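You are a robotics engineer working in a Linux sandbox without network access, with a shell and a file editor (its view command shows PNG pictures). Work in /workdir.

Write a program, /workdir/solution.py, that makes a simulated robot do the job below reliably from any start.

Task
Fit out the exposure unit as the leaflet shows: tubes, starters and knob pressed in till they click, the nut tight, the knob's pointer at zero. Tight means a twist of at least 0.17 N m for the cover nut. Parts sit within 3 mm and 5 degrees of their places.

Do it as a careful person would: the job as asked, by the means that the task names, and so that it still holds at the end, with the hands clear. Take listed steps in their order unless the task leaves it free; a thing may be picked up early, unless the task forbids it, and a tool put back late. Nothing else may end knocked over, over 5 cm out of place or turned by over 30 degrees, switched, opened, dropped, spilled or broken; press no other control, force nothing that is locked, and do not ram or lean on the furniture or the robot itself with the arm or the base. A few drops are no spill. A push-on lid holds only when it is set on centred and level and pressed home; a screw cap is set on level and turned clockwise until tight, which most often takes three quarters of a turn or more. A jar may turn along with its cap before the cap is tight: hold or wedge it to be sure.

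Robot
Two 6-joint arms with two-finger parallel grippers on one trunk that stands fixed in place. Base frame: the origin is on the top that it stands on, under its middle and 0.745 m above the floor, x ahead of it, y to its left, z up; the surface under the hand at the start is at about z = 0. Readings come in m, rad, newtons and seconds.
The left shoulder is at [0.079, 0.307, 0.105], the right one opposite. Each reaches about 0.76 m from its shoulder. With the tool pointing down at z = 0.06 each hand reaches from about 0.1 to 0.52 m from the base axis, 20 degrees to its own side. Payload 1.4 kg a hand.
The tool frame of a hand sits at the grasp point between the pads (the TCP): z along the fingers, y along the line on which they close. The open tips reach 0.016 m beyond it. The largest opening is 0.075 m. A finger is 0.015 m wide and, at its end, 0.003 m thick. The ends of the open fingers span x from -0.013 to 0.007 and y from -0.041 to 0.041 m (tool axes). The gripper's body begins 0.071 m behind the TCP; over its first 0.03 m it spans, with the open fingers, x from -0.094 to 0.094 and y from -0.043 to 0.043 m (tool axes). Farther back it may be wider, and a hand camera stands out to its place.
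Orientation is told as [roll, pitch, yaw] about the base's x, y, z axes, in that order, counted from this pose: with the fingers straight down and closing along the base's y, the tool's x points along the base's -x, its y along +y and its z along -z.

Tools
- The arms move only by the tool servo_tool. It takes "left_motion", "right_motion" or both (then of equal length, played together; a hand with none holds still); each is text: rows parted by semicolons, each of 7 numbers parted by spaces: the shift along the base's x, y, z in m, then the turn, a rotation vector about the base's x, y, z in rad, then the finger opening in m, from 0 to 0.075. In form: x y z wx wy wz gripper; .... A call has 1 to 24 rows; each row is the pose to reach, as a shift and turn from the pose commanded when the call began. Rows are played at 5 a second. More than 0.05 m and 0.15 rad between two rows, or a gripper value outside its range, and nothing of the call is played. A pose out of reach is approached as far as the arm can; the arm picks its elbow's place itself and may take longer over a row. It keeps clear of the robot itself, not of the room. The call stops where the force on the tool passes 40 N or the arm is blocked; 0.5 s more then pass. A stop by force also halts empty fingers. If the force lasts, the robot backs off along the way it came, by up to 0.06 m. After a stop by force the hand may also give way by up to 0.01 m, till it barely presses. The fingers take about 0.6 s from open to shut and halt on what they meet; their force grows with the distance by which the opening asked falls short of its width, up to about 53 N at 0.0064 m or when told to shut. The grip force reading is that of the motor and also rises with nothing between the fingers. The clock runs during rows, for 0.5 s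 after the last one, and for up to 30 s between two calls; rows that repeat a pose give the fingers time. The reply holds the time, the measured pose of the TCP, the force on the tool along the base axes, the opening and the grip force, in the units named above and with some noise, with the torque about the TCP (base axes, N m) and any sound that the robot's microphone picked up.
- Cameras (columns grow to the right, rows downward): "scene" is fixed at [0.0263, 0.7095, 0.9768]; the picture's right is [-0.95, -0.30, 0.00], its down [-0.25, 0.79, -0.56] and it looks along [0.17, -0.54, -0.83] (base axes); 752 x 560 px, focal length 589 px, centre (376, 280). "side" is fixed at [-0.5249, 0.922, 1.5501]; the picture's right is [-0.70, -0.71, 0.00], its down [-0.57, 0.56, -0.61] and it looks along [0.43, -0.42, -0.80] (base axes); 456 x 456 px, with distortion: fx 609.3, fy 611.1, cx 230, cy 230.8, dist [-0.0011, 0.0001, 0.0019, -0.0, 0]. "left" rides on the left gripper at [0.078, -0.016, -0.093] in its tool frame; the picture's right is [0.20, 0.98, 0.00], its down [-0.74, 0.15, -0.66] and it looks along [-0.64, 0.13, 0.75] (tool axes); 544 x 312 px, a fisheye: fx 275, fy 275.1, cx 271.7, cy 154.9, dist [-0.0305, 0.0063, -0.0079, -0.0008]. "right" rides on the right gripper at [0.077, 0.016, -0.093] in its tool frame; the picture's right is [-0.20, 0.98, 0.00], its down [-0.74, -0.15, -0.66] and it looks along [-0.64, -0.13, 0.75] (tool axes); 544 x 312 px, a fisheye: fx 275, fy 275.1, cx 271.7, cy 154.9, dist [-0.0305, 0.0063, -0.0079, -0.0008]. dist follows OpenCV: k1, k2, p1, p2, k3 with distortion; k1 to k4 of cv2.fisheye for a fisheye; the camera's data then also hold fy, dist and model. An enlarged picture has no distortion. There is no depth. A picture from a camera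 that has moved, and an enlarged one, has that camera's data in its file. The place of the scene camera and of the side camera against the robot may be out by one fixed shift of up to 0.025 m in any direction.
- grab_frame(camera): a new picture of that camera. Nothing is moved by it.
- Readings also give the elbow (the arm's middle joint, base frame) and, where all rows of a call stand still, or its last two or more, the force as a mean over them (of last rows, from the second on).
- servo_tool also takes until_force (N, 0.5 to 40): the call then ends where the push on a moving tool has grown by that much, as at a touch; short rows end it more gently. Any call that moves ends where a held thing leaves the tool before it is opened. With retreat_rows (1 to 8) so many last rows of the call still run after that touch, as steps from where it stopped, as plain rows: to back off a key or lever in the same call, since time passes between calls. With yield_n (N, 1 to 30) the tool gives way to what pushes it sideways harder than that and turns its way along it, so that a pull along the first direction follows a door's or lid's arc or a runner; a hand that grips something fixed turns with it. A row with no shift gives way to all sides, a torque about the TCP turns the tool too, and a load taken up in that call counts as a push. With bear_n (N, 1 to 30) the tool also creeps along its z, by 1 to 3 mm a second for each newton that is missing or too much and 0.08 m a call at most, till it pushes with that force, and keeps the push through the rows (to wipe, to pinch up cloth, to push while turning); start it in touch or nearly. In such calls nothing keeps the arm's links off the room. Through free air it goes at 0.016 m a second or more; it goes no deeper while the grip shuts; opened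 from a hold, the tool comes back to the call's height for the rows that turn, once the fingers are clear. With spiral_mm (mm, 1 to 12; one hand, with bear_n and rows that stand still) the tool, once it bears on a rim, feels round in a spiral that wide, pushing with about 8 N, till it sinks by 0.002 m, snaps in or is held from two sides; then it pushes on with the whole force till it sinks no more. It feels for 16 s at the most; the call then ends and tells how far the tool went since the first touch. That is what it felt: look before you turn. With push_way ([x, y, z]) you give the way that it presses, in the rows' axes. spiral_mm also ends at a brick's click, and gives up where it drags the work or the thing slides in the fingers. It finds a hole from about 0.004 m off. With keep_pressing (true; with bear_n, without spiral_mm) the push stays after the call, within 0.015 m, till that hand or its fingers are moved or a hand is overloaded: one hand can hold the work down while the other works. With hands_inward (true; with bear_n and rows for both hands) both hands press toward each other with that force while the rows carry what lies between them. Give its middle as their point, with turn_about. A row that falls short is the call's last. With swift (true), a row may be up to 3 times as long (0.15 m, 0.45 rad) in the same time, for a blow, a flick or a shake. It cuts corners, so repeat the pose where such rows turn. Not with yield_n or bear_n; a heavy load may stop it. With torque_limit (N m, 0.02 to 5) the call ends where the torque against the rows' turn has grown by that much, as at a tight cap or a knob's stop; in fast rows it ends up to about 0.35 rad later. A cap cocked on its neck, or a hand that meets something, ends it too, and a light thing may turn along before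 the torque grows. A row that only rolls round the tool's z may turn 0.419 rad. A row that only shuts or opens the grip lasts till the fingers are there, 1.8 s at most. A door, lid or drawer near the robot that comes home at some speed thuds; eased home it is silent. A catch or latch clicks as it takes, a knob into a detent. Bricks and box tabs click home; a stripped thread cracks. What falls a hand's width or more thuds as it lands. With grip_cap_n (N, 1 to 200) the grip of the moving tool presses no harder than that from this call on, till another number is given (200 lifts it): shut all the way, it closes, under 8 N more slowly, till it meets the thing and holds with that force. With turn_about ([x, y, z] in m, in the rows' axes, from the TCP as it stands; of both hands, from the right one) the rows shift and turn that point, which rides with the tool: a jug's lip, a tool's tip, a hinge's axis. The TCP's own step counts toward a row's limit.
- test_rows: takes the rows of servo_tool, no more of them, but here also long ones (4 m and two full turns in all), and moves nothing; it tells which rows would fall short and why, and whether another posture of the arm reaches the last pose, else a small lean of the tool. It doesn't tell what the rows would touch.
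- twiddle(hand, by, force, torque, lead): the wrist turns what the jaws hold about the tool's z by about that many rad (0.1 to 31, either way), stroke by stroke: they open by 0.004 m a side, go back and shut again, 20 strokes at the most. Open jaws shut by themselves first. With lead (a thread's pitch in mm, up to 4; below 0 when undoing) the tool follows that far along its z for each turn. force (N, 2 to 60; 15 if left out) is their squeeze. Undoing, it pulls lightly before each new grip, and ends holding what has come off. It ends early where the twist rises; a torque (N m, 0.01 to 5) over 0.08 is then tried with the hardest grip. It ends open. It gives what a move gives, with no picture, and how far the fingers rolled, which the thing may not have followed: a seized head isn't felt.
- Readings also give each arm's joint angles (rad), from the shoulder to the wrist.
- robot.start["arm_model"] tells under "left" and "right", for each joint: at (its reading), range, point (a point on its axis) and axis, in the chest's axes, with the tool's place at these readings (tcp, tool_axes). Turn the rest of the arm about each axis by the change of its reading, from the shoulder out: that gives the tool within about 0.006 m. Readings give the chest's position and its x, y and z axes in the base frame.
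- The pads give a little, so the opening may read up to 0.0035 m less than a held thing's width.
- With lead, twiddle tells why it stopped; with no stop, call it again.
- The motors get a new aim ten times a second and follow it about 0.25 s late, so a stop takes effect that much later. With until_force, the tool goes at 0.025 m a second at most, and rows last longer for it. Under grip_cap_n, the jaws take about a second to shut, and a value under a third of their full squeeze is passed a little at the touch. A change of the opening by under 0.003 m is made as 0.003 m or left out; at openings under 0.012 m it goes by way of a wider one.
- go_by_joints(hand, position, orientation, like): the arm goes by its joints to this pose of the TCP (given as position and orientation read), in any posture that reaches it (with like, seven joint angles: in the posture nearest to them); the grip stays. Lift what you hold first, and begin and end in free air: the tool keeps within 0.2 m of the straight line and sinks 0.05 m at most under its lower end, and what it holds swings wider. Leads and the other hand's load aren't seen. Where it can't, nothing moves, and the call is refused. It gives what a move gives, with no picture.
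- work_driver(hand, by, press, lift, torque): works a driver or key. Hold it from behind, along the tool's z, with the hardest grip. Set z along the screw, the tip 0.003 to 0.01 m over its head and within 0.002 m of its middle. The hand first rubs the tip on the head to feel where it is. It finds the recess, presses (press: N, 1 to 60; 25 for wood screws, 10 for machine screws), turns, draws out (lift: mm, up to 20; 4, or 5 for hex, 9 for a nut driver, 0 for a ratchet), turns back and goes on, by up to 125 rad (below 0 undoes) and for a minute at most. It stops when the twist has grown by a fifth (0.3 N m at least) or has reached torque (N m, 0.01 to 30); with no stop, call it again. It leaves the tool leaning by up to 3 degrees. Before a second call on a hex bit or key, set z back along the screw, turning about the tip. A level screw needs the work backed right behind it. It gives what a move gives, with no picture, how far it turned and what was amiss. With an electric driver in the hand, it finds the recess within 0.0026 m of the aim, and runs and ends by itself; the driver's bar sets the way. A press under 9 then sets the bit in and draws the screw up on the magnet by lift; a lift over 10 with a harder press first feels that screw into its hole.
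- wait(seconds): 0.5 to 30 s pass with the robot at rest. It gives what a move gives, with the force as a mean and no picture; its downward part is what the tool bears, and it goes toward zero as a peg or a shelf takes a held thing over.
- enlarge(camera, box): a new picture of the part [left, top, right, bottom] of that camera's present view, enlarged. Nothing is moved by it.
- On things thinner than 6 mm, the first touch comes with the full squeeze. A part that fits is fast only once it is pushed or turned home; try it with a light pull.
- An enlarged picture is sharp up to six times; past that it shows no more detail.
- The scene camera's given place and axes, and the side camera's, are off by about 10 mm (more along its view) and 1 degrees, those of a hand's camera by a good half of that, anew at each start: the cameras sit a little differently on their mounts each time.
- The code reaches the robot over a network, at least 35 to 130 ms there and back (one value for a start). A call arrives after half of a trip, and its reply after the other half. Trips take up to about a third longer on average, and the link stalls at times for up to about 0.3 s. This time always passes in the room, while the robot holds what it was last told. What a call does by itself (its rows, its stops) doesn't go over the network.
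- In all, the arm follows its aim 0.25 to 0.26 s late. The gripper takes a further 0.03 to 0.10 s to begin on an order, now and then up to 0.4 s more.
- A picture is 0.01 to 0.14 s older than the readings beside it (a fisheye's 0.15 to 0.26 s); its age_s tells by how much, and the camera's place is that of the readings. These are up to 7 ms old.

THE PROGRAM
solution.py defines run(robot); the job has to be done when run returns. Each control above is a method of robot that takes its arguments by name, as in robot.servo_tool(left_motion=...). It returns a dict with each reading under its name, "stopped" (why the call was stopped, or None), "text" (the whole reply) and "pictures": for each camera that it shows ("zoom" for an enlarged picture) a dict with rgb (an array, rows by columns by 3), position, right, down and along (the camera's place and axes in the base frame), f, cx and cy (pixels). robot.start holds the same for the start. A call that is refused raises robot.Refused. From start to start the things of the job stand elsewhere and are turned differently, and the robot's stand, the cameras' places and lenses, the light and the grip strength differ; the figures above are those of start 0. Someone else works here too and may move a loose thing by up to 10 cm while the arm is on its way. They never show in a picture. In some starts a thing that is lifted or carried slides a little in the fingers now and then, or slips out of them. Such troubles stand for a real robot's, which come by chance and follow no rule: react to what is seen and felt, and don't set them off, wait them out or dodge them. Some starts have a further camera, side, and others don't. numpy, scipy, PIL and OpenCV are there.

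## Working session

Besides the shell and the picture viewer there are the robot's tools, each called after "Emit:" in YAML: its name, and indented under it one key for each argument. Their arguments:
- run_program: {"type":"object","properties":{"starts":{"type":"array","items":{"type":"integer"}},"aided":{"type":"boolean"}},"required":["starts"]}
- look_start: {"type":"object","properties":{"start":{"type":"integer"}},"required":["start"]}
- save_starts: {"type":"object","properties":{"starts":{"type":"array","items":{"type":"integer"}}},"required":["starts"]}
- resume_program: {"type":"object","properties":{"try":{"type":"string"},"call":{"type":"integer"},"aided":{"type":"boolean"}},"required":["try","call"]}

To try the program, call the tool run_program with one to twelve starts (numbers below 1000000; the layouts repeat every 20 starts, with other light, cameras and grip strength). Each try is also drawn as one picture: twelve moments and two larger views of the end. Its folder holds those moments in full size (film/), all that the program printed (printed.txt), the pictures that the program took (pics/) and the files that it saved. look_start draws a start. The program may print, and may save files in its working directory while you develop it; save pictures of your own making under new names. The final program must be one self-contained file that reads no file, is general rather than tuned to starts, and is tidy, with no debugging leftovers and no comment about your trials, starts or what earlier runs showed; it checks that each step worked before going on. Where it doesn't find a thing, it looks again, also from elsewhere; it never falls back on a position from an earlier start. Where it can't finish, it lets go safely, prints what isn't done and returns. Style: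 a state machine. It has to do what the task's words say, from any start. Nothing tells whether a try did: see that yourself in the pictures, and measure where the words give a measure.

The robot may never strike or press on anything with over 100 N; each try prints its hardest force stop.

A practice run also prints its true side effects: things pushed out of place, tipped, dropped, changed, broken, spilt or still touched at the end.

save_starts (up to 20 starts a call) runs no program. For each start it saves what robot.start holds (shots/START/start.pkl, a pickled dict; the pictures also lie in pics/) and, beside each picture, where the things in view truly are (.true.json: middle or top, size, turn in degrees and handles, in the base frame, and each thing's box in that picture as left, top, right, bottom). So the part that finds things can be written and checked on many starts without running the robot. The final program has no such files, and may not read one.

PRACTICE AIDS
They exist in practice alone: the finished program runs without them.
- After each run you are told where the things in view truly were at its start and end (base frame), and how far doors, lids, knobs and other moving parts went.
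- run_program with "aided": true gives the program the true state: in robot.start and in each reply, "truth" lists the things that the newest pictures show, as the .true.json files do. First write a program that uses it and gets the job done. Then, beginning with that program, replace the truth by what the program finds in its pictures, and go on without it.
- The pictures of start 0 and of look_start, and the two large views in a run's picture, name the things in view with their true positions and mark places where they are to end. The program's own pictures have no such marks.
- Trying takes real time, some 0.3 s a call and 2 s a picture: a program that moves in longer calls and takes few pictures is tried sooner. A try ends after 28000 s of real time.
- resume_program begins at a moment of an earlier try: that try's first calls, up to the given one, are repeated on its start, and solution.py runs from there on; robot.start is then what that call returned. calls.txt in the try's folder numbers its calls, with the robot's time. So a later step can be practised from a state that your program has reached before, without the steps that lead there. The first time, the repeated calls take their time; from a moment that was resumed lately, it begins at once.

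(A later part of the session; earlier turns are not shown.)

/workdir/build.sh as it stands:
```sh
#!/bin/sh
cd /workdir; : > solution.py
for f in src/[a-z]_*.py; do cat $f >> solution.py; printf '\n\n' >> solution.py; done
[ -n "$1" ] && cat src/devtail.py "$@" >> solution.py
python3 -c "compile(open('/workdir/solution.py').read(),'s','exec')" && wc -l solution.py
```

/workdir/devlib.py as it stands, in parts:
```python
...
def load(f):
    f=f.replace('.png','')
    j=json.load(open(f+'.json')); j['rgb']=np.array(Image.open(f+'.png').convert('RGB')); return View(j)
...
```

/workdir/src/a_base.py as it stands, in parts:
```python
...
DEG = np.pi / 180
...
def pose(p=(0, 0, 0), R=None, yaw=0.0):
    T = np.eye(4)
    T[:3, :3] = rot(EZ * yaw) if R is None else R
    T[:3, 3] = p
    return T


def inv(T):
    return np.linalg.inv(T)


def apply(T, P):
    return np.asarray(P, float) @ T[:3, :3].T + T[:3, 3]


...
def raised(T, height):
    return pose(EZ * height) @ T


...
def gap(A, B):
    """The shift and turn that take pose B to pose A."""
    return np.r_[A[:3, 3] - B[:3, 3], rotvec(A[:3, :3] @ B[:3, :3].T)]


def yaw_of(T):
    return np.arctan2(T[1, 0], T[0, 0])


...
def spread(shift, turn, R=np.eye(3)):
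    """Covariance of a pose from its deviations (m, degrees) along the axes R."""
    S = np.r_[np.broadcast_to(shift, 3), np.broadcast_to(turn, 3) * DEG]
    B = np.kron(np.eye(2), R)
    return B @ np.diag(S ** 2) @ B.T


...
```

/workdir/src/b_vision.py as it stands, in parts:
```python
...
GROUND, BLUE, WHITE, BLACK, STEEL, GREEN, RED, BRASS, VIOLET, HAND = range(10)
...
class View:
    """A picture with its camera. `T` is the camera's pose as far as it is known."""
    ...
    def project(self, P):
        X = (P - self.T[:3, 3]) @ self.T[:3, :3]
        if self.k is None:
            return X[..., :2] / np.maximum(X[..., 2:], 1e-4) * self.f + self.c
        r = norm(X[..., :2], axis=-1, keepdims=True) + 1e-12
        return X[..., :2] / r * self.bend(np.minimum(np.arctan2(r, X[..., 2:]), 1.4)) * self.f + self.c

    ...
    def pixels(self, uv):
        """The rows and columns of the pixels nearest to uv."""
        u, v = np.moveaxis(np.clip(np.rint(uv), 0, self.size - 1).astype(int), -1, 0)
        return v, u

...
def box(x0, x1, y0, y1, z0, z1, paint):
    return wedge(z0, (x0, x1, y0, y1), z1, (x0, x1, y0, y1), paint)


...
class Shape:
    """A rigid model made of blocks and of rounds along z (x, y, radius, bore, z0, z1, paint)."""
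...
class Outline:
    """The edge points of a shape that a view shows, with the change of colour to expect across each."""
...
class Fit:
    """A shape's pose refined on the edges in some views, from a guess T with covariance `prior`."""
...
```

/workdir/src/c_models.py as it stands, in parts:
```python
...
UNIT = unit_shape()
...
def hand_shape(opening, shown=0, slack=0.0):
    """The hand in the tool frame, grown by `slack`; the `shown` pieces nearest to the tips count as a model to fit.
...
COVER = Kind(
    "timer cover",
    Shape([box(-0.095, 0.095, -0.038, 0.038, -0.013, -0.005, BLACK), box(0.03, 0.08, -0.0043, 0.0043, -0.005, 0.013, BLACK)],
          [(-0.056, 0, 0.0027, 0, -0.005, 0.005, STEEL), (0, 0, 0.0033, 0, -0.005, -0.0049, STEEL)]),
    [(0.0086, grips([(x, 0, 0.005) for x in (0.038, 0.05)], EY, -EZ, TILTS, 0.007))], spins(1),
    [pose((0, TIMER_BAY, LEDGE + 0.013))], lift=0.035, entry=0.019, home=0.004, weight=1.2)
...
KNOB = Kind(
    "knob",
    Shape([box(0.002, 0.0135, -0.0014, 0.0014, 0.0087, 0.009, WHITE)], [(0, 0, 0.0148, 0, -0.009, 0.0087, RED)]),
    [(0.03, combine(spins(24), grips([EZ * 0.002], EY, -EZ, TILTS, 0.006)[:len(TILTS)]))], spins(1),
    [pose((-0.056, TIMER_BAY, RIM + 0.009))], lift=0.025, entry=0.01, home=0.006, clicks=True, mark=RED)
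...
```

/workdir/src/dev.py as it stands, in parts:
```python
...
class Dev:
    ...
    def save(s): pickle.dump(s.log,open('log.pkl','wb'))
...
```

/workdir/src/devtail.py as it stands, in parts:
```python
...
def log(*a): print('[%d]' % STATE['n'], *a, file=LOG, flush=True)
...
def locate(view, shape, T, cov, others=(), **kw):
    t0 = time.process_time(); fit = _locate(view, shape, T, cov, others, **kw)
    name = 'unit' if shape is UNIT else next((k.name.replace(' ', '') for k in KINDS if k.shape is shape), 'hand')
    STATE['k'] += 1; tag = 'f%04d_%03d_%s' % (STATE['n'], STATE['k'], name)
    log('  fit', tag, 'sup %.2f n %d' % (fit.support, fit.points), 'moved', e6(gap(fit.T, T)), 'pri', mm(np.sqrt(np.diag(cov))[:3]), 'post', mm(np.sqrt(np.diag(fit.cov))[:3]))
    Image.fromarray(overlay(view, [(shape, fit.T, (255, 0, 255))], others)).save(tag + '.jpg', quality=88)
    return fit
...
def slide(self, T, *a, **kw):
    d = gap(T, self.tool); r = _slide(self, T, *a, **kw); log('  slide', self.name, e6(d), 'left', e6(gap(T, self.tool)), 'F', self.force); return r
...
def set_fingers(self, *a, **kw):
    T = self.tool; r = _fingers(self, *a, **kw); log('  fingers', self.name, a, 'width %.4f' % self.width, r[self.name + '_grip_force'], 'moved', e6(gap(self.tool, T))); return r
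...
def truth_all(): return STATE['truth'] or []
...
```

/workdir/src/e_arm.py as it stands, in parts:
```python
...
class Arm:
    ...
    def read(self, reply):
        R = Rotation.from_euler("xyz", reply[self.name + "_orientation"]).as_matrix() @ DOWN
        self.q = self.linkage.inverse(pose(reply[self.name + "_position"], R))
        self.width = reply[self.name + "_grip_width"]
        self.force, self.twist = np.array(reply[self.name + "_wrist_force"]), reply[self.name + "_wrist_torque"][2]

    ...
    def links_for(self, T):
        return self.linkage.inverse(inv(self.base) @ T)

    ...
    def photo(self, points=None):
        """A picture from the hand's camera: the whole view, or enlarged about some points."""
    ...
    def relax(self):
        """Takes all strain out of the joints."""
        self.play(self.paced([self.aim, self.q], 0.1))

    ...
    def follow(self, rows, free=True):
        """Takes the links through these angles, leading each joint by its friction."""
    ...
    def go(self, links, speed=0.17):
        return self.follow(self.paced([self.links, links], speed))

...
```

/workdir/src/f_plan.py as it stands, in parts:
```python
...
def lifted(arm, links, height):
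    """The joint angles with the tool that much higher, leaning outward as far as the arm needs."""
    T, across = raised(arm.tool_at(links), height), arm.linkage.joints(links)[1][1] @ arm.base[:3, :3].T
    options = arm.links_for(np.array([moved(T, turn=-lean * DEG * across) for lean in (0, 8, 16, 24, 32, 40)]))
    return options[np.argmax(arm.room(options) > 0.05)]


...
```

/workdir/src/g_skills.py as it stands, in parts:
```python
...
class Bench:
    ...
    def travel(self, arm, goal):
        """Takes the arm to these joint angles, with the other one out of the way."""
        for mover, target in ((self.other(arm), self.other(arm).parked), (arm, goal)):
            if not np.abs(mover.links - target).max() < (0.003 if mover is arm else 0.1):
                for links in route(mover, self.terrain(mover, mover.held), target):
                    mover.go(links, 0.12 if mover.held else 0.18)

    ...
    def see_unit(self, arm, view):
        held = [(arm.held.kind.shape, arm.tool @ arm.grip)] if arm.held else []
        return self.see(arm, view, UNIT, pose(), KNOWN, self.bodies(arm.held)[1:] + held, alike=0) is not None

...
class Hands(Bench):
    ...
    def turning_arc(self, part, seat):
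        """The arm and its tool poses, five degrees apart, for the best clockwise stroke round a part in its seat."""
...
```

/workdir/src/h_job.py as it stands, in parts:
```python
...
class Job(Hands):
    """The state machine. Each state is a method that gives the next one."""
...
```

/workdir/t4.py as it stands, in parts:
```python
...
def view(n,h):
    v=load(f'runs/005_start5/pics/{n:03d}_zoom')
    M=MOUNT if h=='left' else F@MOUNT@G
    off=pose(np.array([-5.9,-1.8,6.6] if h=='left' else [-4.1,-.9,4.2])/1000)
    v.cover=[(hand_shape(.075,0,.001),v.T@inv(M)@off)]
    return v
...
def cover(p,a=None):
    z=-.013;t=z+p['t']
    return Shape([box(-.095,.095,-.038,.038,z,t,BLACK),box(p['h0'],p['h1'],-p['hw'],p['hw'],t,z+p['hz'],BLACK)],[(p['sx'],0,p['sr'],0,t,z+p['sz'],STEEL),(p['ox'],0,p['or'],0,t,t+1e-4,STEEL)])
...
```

```bash
cd /workdir && cat tg.py | head -40; ls runs/011_start3 | grep ck_; grep -n "turn \|fine\|NUT\|ARC" runs/011_start1/log.txt | tail -42 | cut -c1-190
```

```text
exec(open('/workdir/tp.py').read().split("if __name__")[0])
from PIL import Image
import glob
ims=[]
for f in sys.argv[1:]:
    d=json.load(open(f[:-4]+'.json')); d['rgb']=np.array(Image.open(f).convert('RGB')); v=View(d); im=d['rgb'].copy()
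    r,g,b=cv2.GaussianBlur(v.rgb.astype(np.float32),(0,0),0.9).transpose(2,0,1)
    gr=np.minimum(*[(lambda e:e-cv2.medianBlur(np.clip(e+128,0,255).astype(np.uint8),25)+128.)(g-o) for o in (r,b-0)])
    gr=np.minimum(gr,g-np.maximum(r,b)+4)
    n,lab,st,mid=cv2.connectedComponentsWithStats((gr>5).astype(np.uint8))
    out=[]
    for k in range(1,n):
        if st[k,4]>=5 and v.inside(mid[k]):
            pk=gr[lab==k].max(); out.append('%d/%d'%(st[k,4],pk)); cv2.circle(im,tuple(np.round(mid[k]).astype(int).tolist()),14,(255,0,255),1); cv2.putText(im,out[-1],tuple((np.round(mid[k]).astype(int)+(12,22)).tolist()),0,0.5,(255,0,255),1)
    ims.append(cv2.resize(im,None,fx=.72,fy=.72,interpolation=cv2.INTER_AREA))
Image.fromarray(np.vstack([np.hstack(ims[i:i+3]) for i in range(0,len(ims),3)])).save('/tmp/m.png')
ck_0102_choose.pkl
ck_0115_seat.pkl
ck_0133_check.pkl
ck_0135_choose.pkl
ck_0197_choose.pkl
ck_0221_choose.pkl
ck_0234_seat.pkl
ck_0250_check.pkl
ck_0252_choose.pkl
ck_0264_seat.pkl
ck_0277_check.pkl
ck_0279_choose.pkl
ck_0300_choose.pkl
ck_0320_choose.pkl
ck_0393_choose.pkl
ck_0405_seat.pkl
ck_0416_tighten.pkl
ck_0614_check.pkl
ck_0616_choose.pkl
ck_0626_seat.pkl
ck_0666_check.pkl
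ck_0672_choose.pkl
ck_0672_finish.pkl
318:[363]     turn 6 twist 0.05 lag [-0.011  0.026 -0.013 -0.033  0.009  0.018] F [-2.4 -2.1 -0.6] off (-2.5 -0.3 0.7) w 0.0227
319:[364]     turn 12 twist 0.03 lag [-0.013  0.031  0.02   0.007  0.017  0.013] F [-1.4 -1.8  2.6] off (-3.9 0.5 0.2) w 0.0227
320:[365]     turn 18 twist 0.06 lag [-0.012 -0.019  0.031 -0.001  0.024  0.014] F [2.  2.8 0.3] off (-3.8 1.2 0.7) w 0.0227
321:[366]     turn 24 twist 0.10 lag [-0.01  -0.02   0.042  0.     0.027  0.017] F [1.8 4.1 2. ] off (-2.6 0.7 0.3) w 0.0220
323:[368] NUT [(0.073, -144.0, 0), (0.042, -90.0, 0)]
325:[372]     turn 0 twist 0.09 lag [-0.008  0.024 -0.019 -0.019  0.011  0.022] F [-2.8 -3.2  0. ] off (-1.1 -1.6 -0.2) w 0.0231
326:[373]     turn 6 twist 0.07 lag [-0.008  0.025 -0.013 -0.032  0.015  0.02 ] F [-2.7 -2.9 -0.6] off (-2.4 -1.3 -0.3) w 0.0231
327:[374]     turn 12 twist 0.06 lag [-0.011  0.026  0.023  0.002  0.014  0.018] F [-0.1 -1.   3.4] off (-4.2 0.1 -0.6) w 0.0231
328:[375]     turn 18 twist 0.06 lag [-0.012 -0.029  0.045 -0.013  0.019  0.014] F [1.8 2.1 0.7] off (-4.4 1.0 -0.3) w 0.0231
329:[376]     turn 24 twist 0.06 lag [-0.012 -0.03   0.053 -0.002  0.03   0.014] F [3.1 5.5 2.2] off (-5.0 1.5 -0.3) w 0.0231
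332:[378] NUT [(0.073, 68.0, 0), (0.042, -90.0, 0)]
334:[382]     turn 0 twist 0.03 lag [-0.005 -0.017  0.041 -0.079  0.024  0.041] F [-3.  -2.2  0.3] off (-0.9 -1.2 -0.6) w 0.0231
335:[383]     turn 6 twist 0.05 lag [ 0.001 -0.012  0.034 -0.071  0.034  0.044] F [-2.  -2.  -0.7] off (-1.4 -1.6 -0.6) w 0.0231
336:[384]     turn 12 twist 0.08 lag [ 0.004 -0.035  0.057 -0.029  0.051  0.046] F [2.1 2.2 0.5] off (-2.2 -1.8 -0.3) w 0.0231
337:[385]     turn 18 twist 0.07 lag [ 0.004 -0.029  0.015  0.013  0.05   0.047] F [ 0.2  1.8 -4.4] off (-2.7 -1.0 0.1) w 0.0231
338:[386]     turn 24 twist 0.06 lag [ 0.005 -0.008  0.005  0.024  0.049  0.046] F [2.3 2.5 0.4] off (-2.1 0.5 0.1) w 0.0231
340:[388] NUT [(0.072, -83.0, 0), (0.042, -90.0, 0)]
342:[392]     turn 0 twist 0.07 lag [-0.004 -0.01   0.034 -0.074  0.022  0.035] F [-3.7 -2.7  0.5] off (-0.7 -1.9 0.2) w 0.0220
343:[393]     turn 6 twist 0.08 lag [-0.    -0.002  0.024 -0.063  0.033  0.034] F [-3.9 -2.9 -0.2] off (-1.6 -2.2 0.5) w 0.0220
344:[394]     turn 12 twist 0.09 lag [ 0.001 -0.027  0.048 -0.016  0.041  0.036] F [2.7 2.5 0.9] off (-2.9 -1.4 0.8) w 0.0220
345:[395]     turn 18 twist 0.06 lag [-0.001 -0.012  0.035  0.02   0.041  0.036] F [2.9 2.5 2.6] off (-4.5 -0.1 0.6) w 0.0220
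346:[396]     turn 24 twist 0.07 lag [-0.    -0.007  0.01   0.02   0.04   0.03 ] F [3.3 3.7 0.8] off (-3.1 1.5 0.9) w 0.0220
348:[398] NUT [(0.072, 128.0, 0), (0.042, -90.0, 0)]
350:[402]     turn 0 twist 0.08 lag [-0.004 -0.007  0.031 -0.062  0.034  0.04 ] F [-2.7 -3.   0. ] off (-0.6 0.9 0.4) w 0.0220
351:[403]     turn 6 twist 0.19 lag [-0.002  0.003  0.019 -0.05   0.034  0.044] F [-3.6 -2.9  0.6] off (-1.0 -0.2 1.0) w 0.0231
353:[405] NUT [(0.072, 99.0, 0), (0.042, -90.0, 0)]
356:[408]     fine 0.025 yaw 0.006 twist 0.17 lag [ 0.007 -0.041  0.066 -0.037 -0.021  0.044] F [4.5 2.3 0.6] off (-0.4 -1.5 1.7) w 0.0213
357:[409]     fine 0.050 yaw -0.019 twist 0.24 lag [-0.008 -0.038  0.067 -0.048 -0.025  0.043] F [3.3 3.7 2.1] off (-0.3 -1.4 1.5) w 0.0213
358:[410]     fine 0.075 yaw -0.040 twist 0.23 lag [-0.009  0.023  0.062 -0.054 -0.026  0.048] F [ 0.2 -0.5  6.2] off (-0.5 -1.3 0.7) w 0.0213
359:[411]     fine 0.100 yaw -0.080 twist 0.27 lag [-0.007  0.005  0.014 -0.091 -0.028  0.035] F [-4.2 -5.5 -0.1] off (0.7 -1.3 1.2) w 0.0213
360:[412]     fine 0.125 yaw -0.115 twist 0.34 lag [ 0.009 -0.038  0.049 -0.128 -0.029  0.048] F [ 2.4 -2.  -0.1] off (0.9 -0.9 1.5) w 0.0213
361:[413]     fine 0.150 yaw -0.151 twist 0.35 lag [ 0.009 -0.039  0.056 -0.136 -0.035  0.048] F [ 2.1 -0.3  1. ] off (0.7 -1.1 1.5) w 0.0213
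362:[414]     fine 0.175 yaw -0.172 twist 0.38 lag [ 0.01  -0.038  0.061 -0.142 -0.041  0.052] F [ 3.  -0.8  1.1] off (0.6 -1.0 1.4) w 0.0213
363:[415]     fine 0.200 yaw -0.198 twist 0.42 lag [ 0.01   0.02   0.061 -0.143 -0.045  0.054] F [ 1.5 -4.3  7.7] off (0.3 -0.8 0.7) w 0.0213
364:[416]     fine 0.225 yaw -0.233 twist 0.42 lag [ 0.012  0.002  0.013 -0.17  -0.052  0.049] F [ -5.3 -10.    0. ] off (1.4 -0.9 0.8) w 0.0213
365:[417]     fine 0.250 yaw -0.245 twist 0.47 lag [ 0.012 -0.035  0.043 -0.199 -0.058  0.055] F [ 1.  -5.   0.4] off (1.3 -0.7 1.4) w 0.0213
366:[418]     fine 0.275 yaw -0.270 twist 0.53 lag [ 0.012 -0.039  0.054 -0.209 -0.063  0.062] F [ 3.2 -3.8  2.2] off (1.2 -0.6 1.3) w 0.0213
367:[419]     fine 0.300 yaw -0.300 twist 0.51 lag [ 0.013 -0.035  0.052 -0.204 -0.067  0.063] F [ 1.9 -4.2  1.8] off (0.9 -0.6 1.2) w 0.0213
368:[420]     fine 0.325 yaw -0.315 twist 0.39 lag [ 0.013 -0.001  0.017 -0.024 -0.066  0.074] F [ 0.5 -5.9 -0.2] off (-1.0 -1.4 1.3) w 0.0217
369:[421]     fine 0.350 yaw -0.342 twist 0.58 lag [ 0.012 -0.037  0.051 -0.062  0.013  0.081] F [ 3.6  1.1 -0.6] off (-0.7 -0.8 1.5) w 0.0217
370:[422]     fine 0.375 yaw -0.376 twist 0.64 lag [-0.009 -0.034  0.05  -0.067  0.01   0.079] F [3.  2.5 1.2] off (-1.6 -1.0 1.3) w 0.0213
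372:[425] NUT [(0.072, 79.0, 0), (0.042, -90.0, 0)]
```

```bash
cd /workdir && grep -n "STATE\|OFFSET\|GROPE\|HOLD\|PUSH\|RESULT\|TEXT\|home" runs/011_start3/log.txt | tail -48 | cut -c1-220; tail -5 runs/011_start3/calls.txt | cut -c1-200
```

```text
253:[334]   TEXT servo_tool {} stopped in row 1 (left hand): the force on the tool passed its limit at 40 N (the readings are from after the stop); the commanded pose is now the measured one ['stopped in row 1 (left hand
255:[334] STATE recover t 873 cpu 196
258:[338] STATE survey t 881 cpu 196
281:[393] STATE choose t 1031 cpu 206
282:[393] STATE fetch t 1031 cpu 206 nut left cost 0.6 (-80.9 -307.2 8.0) -> (0.0 -122.0 67.0) grip (-2.5 0.0 11.7) z [ 0.2387 -0.1378 -0.9613]
288:[402]   home left (-1.1 -0.1 -0.3)(-0.0 -0.1 -0.1) -> (-1.1 -0.1 -0.3)(-0.0 -0.1 -0.1) in 0
292:[405]   HOLD (-84.0 -182.6 -23.1)(1.4 1.3 -0.0) grip (0.6 0.1 0.0)(0.1 -0.0 -0.0) truth-est (1.0 0.6 -0.9) yaw 145.0 tilt 2
293:[405] STATE seat t 1053 cpu 208
297:[409]   HOLD (0.5 0.0 25.5)(0.2 -0.2 0.0) grip (0.6 0.1 -0.0)(0.1 0.0 -0.0) truth-est (0.5 -0.0 -0.5) yaw 175.0 tilt 0
298:[409]   OFFSET (1.2 0.3 0.0) lean (3.5 4.3 15.8)(-10.4 6.0 0.0)
302:[411]   HOLD (3.9 4.6 16.1)(-10.4 5.4 0.0) grip (0.7 0.1 -0.1)(0.1 0.2 -0.0) truth-est (0.1 0.4 -0.1) yaw 175.0 tilt 12
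303:[411]   home left (-0.5 -0.3 -0.2)(-0.0 0.5 -0.2) -> (-0.5 -0.3 -0.2)(-0.0 0.5 -0.2) in 0
304:[413]   GROPE (0.1 -0.0 6.2)(-0.6 0.2 -0.0) F [4.  0.3 3.3]
305:[413] STATE release t 1074 cpu 210
307:[416] STATE tighten t 1080 cpu 210
475:[614] STATE check t 1491 cpu 214
478:[616]  RESULT nut truth-est (0.0 0.0 0.0) yaw 123.0 tilt 0
479:[616] STATE choose t 1491 cpu 215
480:[616] STATE fetch t 1491 cpu 215 knob right cost 0.3 (-141.1 -417.2 9.0) -> (-56.0 -122.0 64.0) grip (-2.0 -3.5 11.1) z [ 0.2034  0.3522 -0.9135]
486:[623]   home right (0.1 0.8 0.5)(0.0 -0.4 0.1) -> (0.1 0.8 0.5)(0.0 -0.4 0.1) in 0
490:[626]   HOLD (-83.7 -295.8 -11.4)(-0.6 2.7 -78.3) grip (0.3 0.3 -0.9)(-0.7 0.9 -0.6) truth-est (-0.3 0.8 -1.6) yaw -173.0 tilt 0
491:[626] STATE seat t 1511 cpu 219
495:[631]   HOLD (0.2 -1.1 20.8)(-1.2 -0.7 0.2) grip (0.3 0.3 -0.8)(-0.4 1.2 -0.6) truth-est (0.8 1.1 -0.8) yaw -94.0 tilt 3
496:[631]   OFFSET (-1.2 0.2 0.0) lean (-5.4 -2.3 14.8)(6.0 -10.4 0.0)
500:[633]   HOLD (-3.0 -7.1 10.1)(4.7 -9.7 -0.8) grip (0.4 0.3 -1.0)(-0.5 0.8 -0.4) truth-est (1.0 1.1 -1.1) yaw -94.0 tilt 14
501:[636]   home right (-2.3 5.0 4.7)(1.3 -0.7 0.9) -> (-0.2 0.4 2.3)(0.8 1.0 -0.1) in 3
502:[638]   GROPE (-0.8 4.6 10.5)(1.7 -0.4 0.3) F [1.6 2.5 6.1]
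507:[643]   HOLD (-0.1 -0.7 26.1)(-0.1 -0.3 0.5) grip (0.3 0.3 -0.9)(-0.3 0.8 -0.6) truth-est (0.1 0.7 -1.1) yaw -94.0 tilt 3
508:[643]   OFFSET (-0.0 -0.0 0.0) lean (4.2 -2.4 14.8)(6.0 10.4 0.0)
512:[645]   HOLD (4.1 -1.5 14.0)(6.0 10.2 0.3) grip (0.3 0.2 -0.7)(-0.4 1.3 -0.6) truth-est (0.9 0.5 -1.0) yaw -95.0 tilt 13
513:[645]   home right (0.1 -1.0 0.8)(-0.0 0.2 -0.3) -> (0.1 -1.0 0.8)(-0.0 0.2 -0.3) in 0
514:[647]   GROPE (2.0 -0.1 10.8)(0.8 -1.1 -0.3) F [1.7 1.8 6.1]
519:[652]   HOLD (-0.1 -0.5 25.0)(-0.2 0.7 0.2) grip (0.4 0.3 -0.9)(-0.1 0.8 -0.5) truth-est (0.1 0.5 -1.0) yaw -94.0 tilt 3
520:[652]   OFFSET (0.0 0.0 0.0) lean (-2.4 -4.2 14.8)(10.4 -6.0 0.0)
524:[654]   HOLD (-4.3 -7.5 9.7)(9.4 -5.1 0.0) grip (0.4 0.3 -0.9)(-0.6 0.9 -0.4) truth-est (0.3 1.5 -0.7) yaw -94.0 tilt 14
525:[657]   home right (2.0 3.4 5.1)(1.0 -0.9 -0.1) -> (0.2 1.3 -0.3)(-0.1 0.2 0.0) in 3
526:[659]   GROPE (-0.8 -1.6 2.6)(-0.4 -0.1 0.1) F [2.4 3.2 5. ]
527:[659] STATE press t 1587 cpu 229
528:[660]   PUSH 12 (-2.0 0.3 2.6)(0.3 -0.5 0.4) F [-1.5 -0.3 13.3]
529:[661]   TEXT servo_tool {} None ['heard: snap']
530:[661]   PUSH 18 (-3.0 0.0 2.3)(0.3 -0.5 0.7) F [-0.6  1.4 18.9]
531:[662]   PUSH 23 (-3.2 -0.7 1.1)(0.1 -0.4 0.6) F [-1.1  1.4 23.1]
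532:[663]   PUSH 0 (-0.6 -1.7 1.1)(0.1 -0.5 0.0) F [1.4 1.5 2.8]
533:[663] STATE release t 1594 cpu 229
535:[666] STATE check t 1599 cpu 229
542:[672]  RESULT knob truth-est (0.0 0.0 0.0) yaw -94.0 tilt 0
543:[672] STATE choose t 1607 cpu 232
544:[672] STATE finish t 1607 cpu 232
671 1607.2 s grab_frame
672 1607.6 s enlarge
673 1612.4 s servo_tool
674 1613.9 s servo_tool
675 1615.5 s servo_tool
```

```bash
cd /workdir && cat > expE.py <<'EOF'
RESUME = ['/workdir/runs/011_start3/ck_0672_finish.pkl']
def finish(self):
    part = [p for p in self.parts if p.kind is KNOB][0]; seat = KNOB.seats[0]
    arm, tools = self.turning_arc(part, seat)
    mid = tools[len(tools) // 2]
    log('ARC', arm.name, len(tools), 'z', mid[:3, 2])
    self.travel(arm, arm.links_for(raised(mid, 0.03)))
    def tr(tag):
        v = arm.photo(apply(seat, KNOB.shape.points * 1.6)); pickle.dump((v.rgb, v.T, v.f, v.c, v.cover[0][1], arm.width), open('knob_%d.pkl' % STATE['n'], 'wb'))
        log('KNOB', tag, [(t['centre'], t['yaw'], t['tilt']) for t in truth_all() if t['name'] in ('timer knob', 'exposure unit')])
    self.see_unit(arm, arm.photo()); tr('before')
    arm.set_fingers(0.042); arm.slide(mid); tr('low')
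    arm.set_fingers(0, 14)
    at = arm.links
    for a in (3, 6, 9, 12, 9, 6, 3):
        T = seat @ pose(yaw=a * DEG) @ inv(seat) @ mid
        arm.follow(arm.links_for(T[None]), free=False)
        log('  turn', a, 'yaw %.1f' % (gap(arm.tool, mid)[5] / DEG), 'twist %.2f' % arm.twist, 'F', arm.force); tr(a)
    arm.relax(); arm.set_fingers(0.042); arm.go(lifted(arm, arm.links, 0.045), 0.06); tr('after')
Job.finish = finish
EOF
./build.sh expE.py
```

```text
1862 solution.py
```

Emit:
resume_program:
  try: "011_start3"
  call: 672
  aided: true

```text
start 3: the program ran to its end; ended at 1642 s after 27 calls; force stops 1, the hardest at 40 N; side effects: none; picture: runs/012_start3/film.png
truly, at the start (base frame, m): reflector middle [0.45, -0.155, 0.021], turned -54.0 degrees; timer cover middle [0.44, 0.033, 0.022], turned -90.0 degrees; framed pane middle [0.503, 0.646, 0.018], turned -69.0 degrees; cover nut middle [0.169, -0.039, 0.011], turned 85.0 degrees; timer knob middle [0.24, -0.166, 0.018], turned -173.0 degrees; ultraviolet tube middle [0.216, 0.575, 0.028], turned -90.0 degrees; lamp starter middle [0.274, 0.048, 0.02], turned 152.0 degrees; ultraviolet tube middle [0.252, 0.575, 0.028], turned -90.0 degrees; lamp starter middle [0.295, -0.079, 0.027], turned -90.0 degrees; ultraviolet tube middle [0.288, 0.575, 0.028], turned -90.0 degrees; lamp starter middle [0.295, -0.133, 0.027], turned -90.0 degrees; ultraviolet tube middle [0.324, 0.575, 0.028], turned -90.0 degrees; lamp starter middle [0.285, -0.196, 0.02], turned 49.0 degrees; exposure unit middle [0.38, 0.25, 0.042], turned -90.0 degrees; exposure unit job board middle [0.47, 0.25, 0.005], turned -90.0 degrees; exposure unit leaflet middle [0.651, 0.25, 0.142], turned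 -90.0 degrees
truly, at the end (base frame, m): reflector middle [0.45, -0.155, 0.021], turned -54.0 degrees; timer cover middle [0.38, 0.127, 0.069], turned -90.0 degrees; framed pane middle [0.503, 0.646, 0.018], turned -69.0 degrees; cover nut middle [0.38, 0.128, 0.072], turned 123.0 degrees; timer knob middle [0.324, 0.128, 0.073], turned -92.0 degrees; ultraviolet tube middle [0.216, 0.575, 0.028], turned -90.0 degrees; lamp starter middle [0.311, 0.128, 0.035], turned -121.0 degrees; ultraviolet tube middle [0.252, 0.575, 0.028], turned -90.0 degrees; lamp starter middle [0.296, -0.103, 0.027], turned -89.0 degrees; ultraviolet tube middle [0.288, 0.575, 0.028], turned -90.0 degrees; lamp starter middle [0.356, 0.128, 0.035], turned -45.0 degrees; ultraviolet tube middle [0.324, 0.575, 0.028], turned -90.0 degrees; lamp starter middle [0.285, -0.196, 0.02], turned 49.0 degrees; exposure unit middle [0.38, 0.25, 0.042], turned -90.0 degrees; exposure unit job board middle [0.47, 0.25, 0.005], turned -90.0 degrees; exposure unit leaflet middle [0.651, 0.25, 0.142], turned -90.0 degrees
Not fitted: reflector (1), tube (4), starter (2), pane (1)
calls 699 t 1642 cpu 4 mem 130
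```

```bash
cd /workdir && cat runs/012_start3/log.txt | cut -c1-220; ls runs/012_start3
```

```text
[672] RESUMED finish 1607.1 1607.6
[672] ARC left 31 z [ 0.  0. -1.]
[676]   fit f0676_093_unit sup 0.81 n 502 moved (-0.7 0.6 0.4)(0.1 -0.1 0.1) pri (2.2 2.0 0.6) post (0.4 0.2 0.4)
[677] KNOB before [([0.324, 0.128, 0.073], -94.0, 0), ([0.38, 0.25, 0.042], -90.0, 0)]
[678]   fingers left (0.042,) width 0.0418 0.0 moved (0.6 -0.6 -0.6)(-0.0 -0.1 -0.0)
[679]   slide left (-1.3 2.7 -28.6)(-0.3 -0.2 0.1) left (-0.9 -0.6 -1.5)(0.2 0.0 -0.5) F [ 2.4 -2.   0.7]
[680] KNOB low [([0.324, 0.128, 0.073], -94.0, 0), ([0.38, 0.25, 0.042], -90.0, 0)]
[681]   fingers left (0, 14) width 0.0288 10.7 moved (0.4 0.2 -0.1)(-0.0 -0.2 -0.1)
[682]   turn 3 yaw 2.9 twist -0.06 F [-2.3  2.1 -0.6]
[683] KNOB 3 [([0.324, 0.128, 0.073], -92.0, 0), ([0.38, 0.25, 0.042], -90.0, 0)]
[684]   turn 6 yaw 5.5 twist -0.04 F [-0.7  3.7 -0.6]
[685] KNOB 6 [([0.324, 0.128, 0.073], -89.0, 0), ([0.38, 0.25, 0.042], -90.0, 0)]
[686]   turn 9 yaw 9.0 twist -0.08 F [ 1.  -0.5  5.7]
[687] KNOB 9 [([0.324, 0.128, 0.073], -86.0, 0), ([0.38, 0.25, 0.042], -90.0, 0)]
[688]   turn 12 yaw 12.3 twist -0.12 F [-2.5  2.6 -0.4]
[689] KNOB 12 [([0.324, 0.128, 0.073], -83.0, 0), ([0.38, 0.25, 0.042], -90.0, 0)]
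[690]   turn 9 yaw 9.8 twist 0.05 F [0.  0.5 5.1]
[691] KNOB 9 [([0.324, 0.128, 0.073], -85.0, 0), ([0.38, 0.25, 0.042], -90.0, 0)]
[692]   turn 6 yaw 6.3 twist 0.08 F [ 2.5 -1.2  4.2]
[693] KNOB 6 [([0.324, 0.128, 0.073], -89.0, 0), ([0.38, 0.25, 0.042], -90.0, 0)]
[694]   turn 3 yaw 3.3 twist 0.05 F [ 3.  -2.   4.3]
[695] KNOB 3 [([0.324, 0.128, 0.073], -92.0, 0), ([0.38, 0.25, 0.042], -90.0, 0)]
[697]   fingers left (0.042,) width 0.0418 0.1 moved (-0.1 -0.2 0.1)(0.0 0.0 -0.0)
[699] KNOB after [([0.324, 0.128, 0.073], -92.0, 0), ([0.38, 0.25, 0.042], -90.0, 0)]
calls.txt
f0676_093_unit.jpg
film
film.png
knob_677.pkl
knob_680.pkl
knob_683.pkl
knob_685.pkl
knob_687.pkl
knob_689.pkl
knob_691.pkl
knob_693.pkl
knob_695.pkl
knob_699.pkl
log.txt
pics
printed.txt
solution.py
```

```bash
cd /workdir && cat > tk.py <<'EOF'
import pickle, sys, glob
src=''.join(open(f).read()+'\n\n' for f in sorted(glob.glob('/workdir/src/[a-z]_*.py')))
exec(src)
from PIL import Image
truth={677:-4,680:-4,683:-2,685:1,687:4,689:7,691:5,693:1,695:-2,699:-2}
ims=[]
for n,t in truth.items():
    rgb,T,f,c,tool,w=pickle.load(open(f'runs/012_start3/knob_{n}.pkl','rb'))
    v=View(dict(rgb=rgb,right=T[:3,0],down=T[:3,1],along=T[:3,2],position=T[:3,3],f=f[0],cx=c[0]+.5,cy=c[1]+.5))
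    v.cover=[(hand_shape(w,slack=0.001),tool)]
    out=[]
    for cov in (spread(0.002,3),spread(0.002,(1,1,8))):
        fit=locate(v,KNOB.shape,KNOB.seats[0],cov,[(UNIT,pose()),(COVER.shape,COVER.seats[0])])
        out.append('%.1f (sd %.1f) sup %.2f'%(yaw_of(fit.T)/DEG,np.sqrt(fit.cov[5,5])/DEG,fit.support))
    print(n,t,out, np.round(gap(fit.T,KNOB.seats[0])[:3]*1000,1))
    im=rgb.copy(); o=Outline(v,KNOB.shape,fit.T,[],6)
    for u,vv in v.project(apply(fit.T,o.P)): cv2.circle(im,(int(round(u)),int(round(vv))),1,(0,255,0),-1)
    ims.append(im)
Image.fromarray(np.hstack([ims[0],ims[5],ims[9]])).save('/tmp/m.png')
EOF
python3 tk.py
```

```text
677 -4 ['-4.2 (sd 0.6) sup 0.72', '-9.0 (sd 0.6) sup 0.65'] [0.4 0.  0.3]
680 -4 ['-5.4 (sd 0.6) sup 0.71', '-5.6 (sd 0.6) sup 0.67'] [1.  1.1 1.7]
683 -2 ['-3.1 (sd 0.6) sup 0.76', '-5.7 (sd 0.7) sup 0.68'] [ 1.3  0.8 -0.5]
685 1 ['-0.6 (sd 0.6) sup 0.77', '-3.0 (sd 0.6) sup 0.71'] [ 1.1 -1.  -0.4]
687 4 ['1.1 (sd 0.6) sup 0.77', '-0.1 (sd 0.6) sup 0.69'] [ 1.4 -0.1 -0.5]
689 7 ['4.6 (sd 0.7) sup 0.74', '3.3 (sd 0.7) sup 0.69'] [ 1.9  0.2 -0.5]
691 5 ['2.6 (sd 0.6) sup 0.74', '0.6 (sd 0.6) sup 0.66'] [ 1.9  0.2 -0.7]
693 1 ['-0.0 (sd 0.6) sup 0.76', '-2.5 (sd 0.6) sup 0.68'] [ 1.9  0.3 -0.4]
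695 -2 ['-3.0 (sd 0.6) sup 0.77', '-5.3 (sd 0.6) sup 0.69'] [ 1.9  0.3 -0.5]
699 -2 ['-3.2 (sd 0.6) sup 0.75', '-5.8 (sd 0.6) sup 0.73'] [0.2 0.2 0.2]
```

View /tmp/m.png

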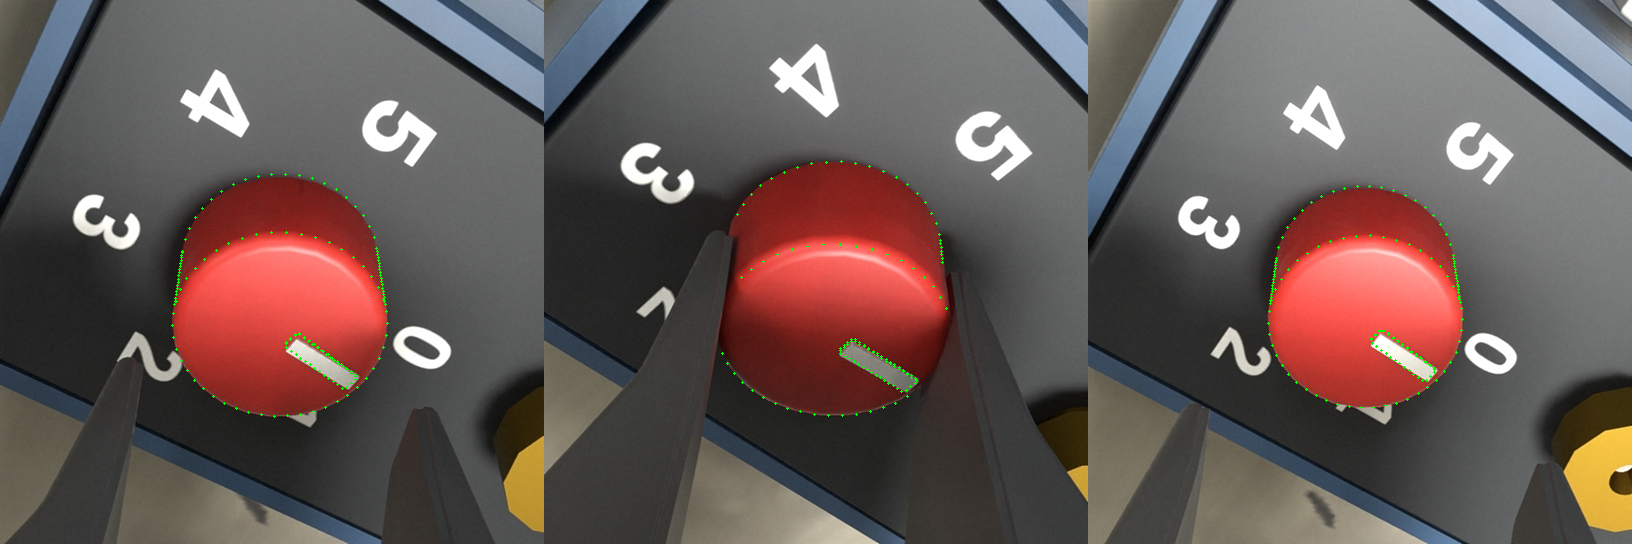

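```bash
cd /workdir
for s in 0 1 2 3; do echo == $s; grep "  slide" runs/011_start$s/log.txt | sed -E 's/.*slide (left|right) (\([^)]*\))(\([^)]*\)) left (\([^)]*\))(\([^)]*\)).*/\1 \2 \4/' | awk '{gsub(/[()]/," "); n=sqrt($5*$5+$6*$6+$7*$7); printf "%s%.1f(%+.0f) ", substr($1,1,1), n, $7}'; echo; done
```

```text
== 0
r2.1(+2) r1.8(-1) r3.7(-3) r3.1(-3) r4.2(+4) r2.9(-1) r2.4(-1) r1.4(+1) r3.2(+3) r3.2(+3) r1.2(+1) r0.7(-0) r1.1(-1) r2.3(-2) r5.7(+6) r5.8(+6) r4.8(+4) r2.8(-2) r2.1(-1) r5.4(+5) r1.7(+0) r3.0(+3) r0.8(-1) r1.8(+0) r0.9(-1) r4.1(-4) r2.3(+1) 
== 1
r3.3(+2) r1.0(-0) r2.7(-2) r1.3(-1) r0.7(-0) r2.4(+2) r1.0(+1) r0.7(+1) r3.9(+4) r1.8(-2) r1.5(+1) r2.9(-1) r1.5(+1) r1.4(+1) r1.2(+0) r1.8(+2) r3.5(-3) r1.7(-0) r7.1(+7) r5.6(+6) r2.0(+2) r1.3(+1) r1.7(-1) r4.2(+4) r4.1(-4) r4.8(-3) r3.4(-2) r3.1(-3) r3.1(+3) 
== 2
r1.5(+0) r2.5(+2) r0.9(-1) r2.1(+2) r4.2(+4) r0.4(-0) r3.0(-0) r2.3(-2) r0.4(+0) r2.7(+2) r2.6(+0) r3.6(-3) r0.5(+0) l0.9(-1) l1.5(-1) l6.7(+6) l4.0(-4) r3.4(-3) r3.4(-3) r3.4(-3) r10.4(+10) r6.7(+6) l1.9(+2) l4.6(-4) l4.4(+4) l1.9(-1) l3.3(+3) l2.2(-2) l2.5(-2) l2.2(-2) l2.6(+3) l1.1(+1) l1.0(+1) l1.0(+1) l3.7(+2) l2.3(-2) l1.3(+1) l2.5(-2) l1.1(+1) l1.8(-2) l1.1(-0) r2.0(-2) r3.6(+2) r1.4(-1) r5.5(+6) r0.6(-0) r4.4(-4) r1.2(+1) r3.6(+4) r1.8(+2) r2.1(+2) 
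== 3
l5.1(-5) l3.2(-0) l3.2(+2) l3.1(+3) l7.2(-2) l2.1(-1) l2.9(-3) l1.8(+2) l1.7(+2) l1.7(+1) l1.5(-0) l3.6(+0) l4.5(+4) l0.9(-0) l2.1(+2) l6.5(+6) r4.2(+2) r1.9(+0) r2.6(+1) r2.7(-0) r2.6(+2) r2.4(+1) r2.1(-2) r0.9(+0) l2.4(+1) l15.2(-15) l3.2(-1) l1.1(-0) l9.0(+8) l0.3(+0) l5.0(-1) r1.1(-1) r0.9(+0) r3.1(-3) r7.6(+5) r4.2(-4) r2.2(+2) r1.2(-1) r6.2(+5) 
```

```bash
cd /workdir && cat > tk.py <<'EOF'
import pickle, sys, glob
src=''.join(open(f).read()+'\n\n' for f in sorted(glob.glob('/workdir/src/[a-z]_*.py')))
exec(src)
truth={677:-4,680:-4,683:-2,685:1,687:4,689:7,691:5,693:1,695:-2,699:-2}
POINTER=Shape([box(0.002, 0.0135, -0.0014, 0.0014, 0.0089, 0.009, WHITE)]); BODY=Shape(rounds=[(0, 0, 0.0148, 0, -0.009, 0.0089, RED)])
def pointer_angle(view, T):
    x, y = np.meshgrid(np.linspace(0.004, 0.0115, 16), np.linspace(-0.004, 0.004, 161), indexing="ij")
    rgb = view.rgb[view.pixels(view.project(apply(T, np.stack([x, y, 0 * x + KNOB.shape.hi[2]], -1))))]
    white = rgb[..., 1] > 0.75 * rgb[..., 0]
    w=white.sum(1)
    return (yaw_of(T) + np.arctan(np.polyfit(x[:, 0], (white * y).sum(1) / w, 1)[0]))/DEG, w.min(), w.max()
for n,t in truth.items():
    rgb,T,f,c,tool,w=pickle.load(open(f'runs/012_start3/knob_{n}.pkl','rb'))
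    v=View(dict(rgb=rgb,right=T[:3,0],down=T[:3,1],along=T[:3,2],position=T[:3,3],f=f[0],cx=c[0]+.5,cy=c[1]+.5))
    v.cover=[(hand_shape(w,slack=0.001),tool)]
    fit=locate(v,KNOB.shape,KNOB.seats[0],spread(0.002,3),[(UNIT,pose()),(COVER.shape,COVER.seats[0])])
    T=pose(fit.T[:3,3],yaw=yaw_of(fit.T))
    f2=Fit([v],POINTER,T,spread((0.001,0.001,0.0001),(0.1,0.1,8)),[(BODY,T)],widths=(5,3,1.5,1),spacing=3)
    print(n,t,'%.1f'%(yaw_of(fit.T)/DEG),np.round(pointer_angle(v,T),1),'%.1f sup %.2f'%(yaw_of(f2.T)/DEG,f2.support))
EOF
python3 tk.py
```

```text
677 -4 -4.2 [-4.1 50.  56. ] -3.7 sup 0.93
680 -4 -5.4 [-3.7 52.  57. ] -4.1 sup 0.88
683 -2 -3.1 [-1.3 52.  59. ] -1.7 sup 0.85
685 1 -0.6 [ 0.8 53.  59. ] 0.7 sup 0.86
687 4 1.1 [ 4.2 55.  60. ] 4.0 sup 0.87
689 7 4.6 [ 7.4 55.  60. ] 7.3 sup 0.86
691 5 2.6 [ 4.7 54.  59. ] 4.7 sup 0.86
693 1 -0.0 [ 2.1 52.  59. ] 1.5 sup 0.85
695 -2 -3.0 [-1.1 53.  58. ] -1.4 sup 0.86
699 -2 -3.2 [-1.4 50.  55. ] -1.2 sup 0.94
```

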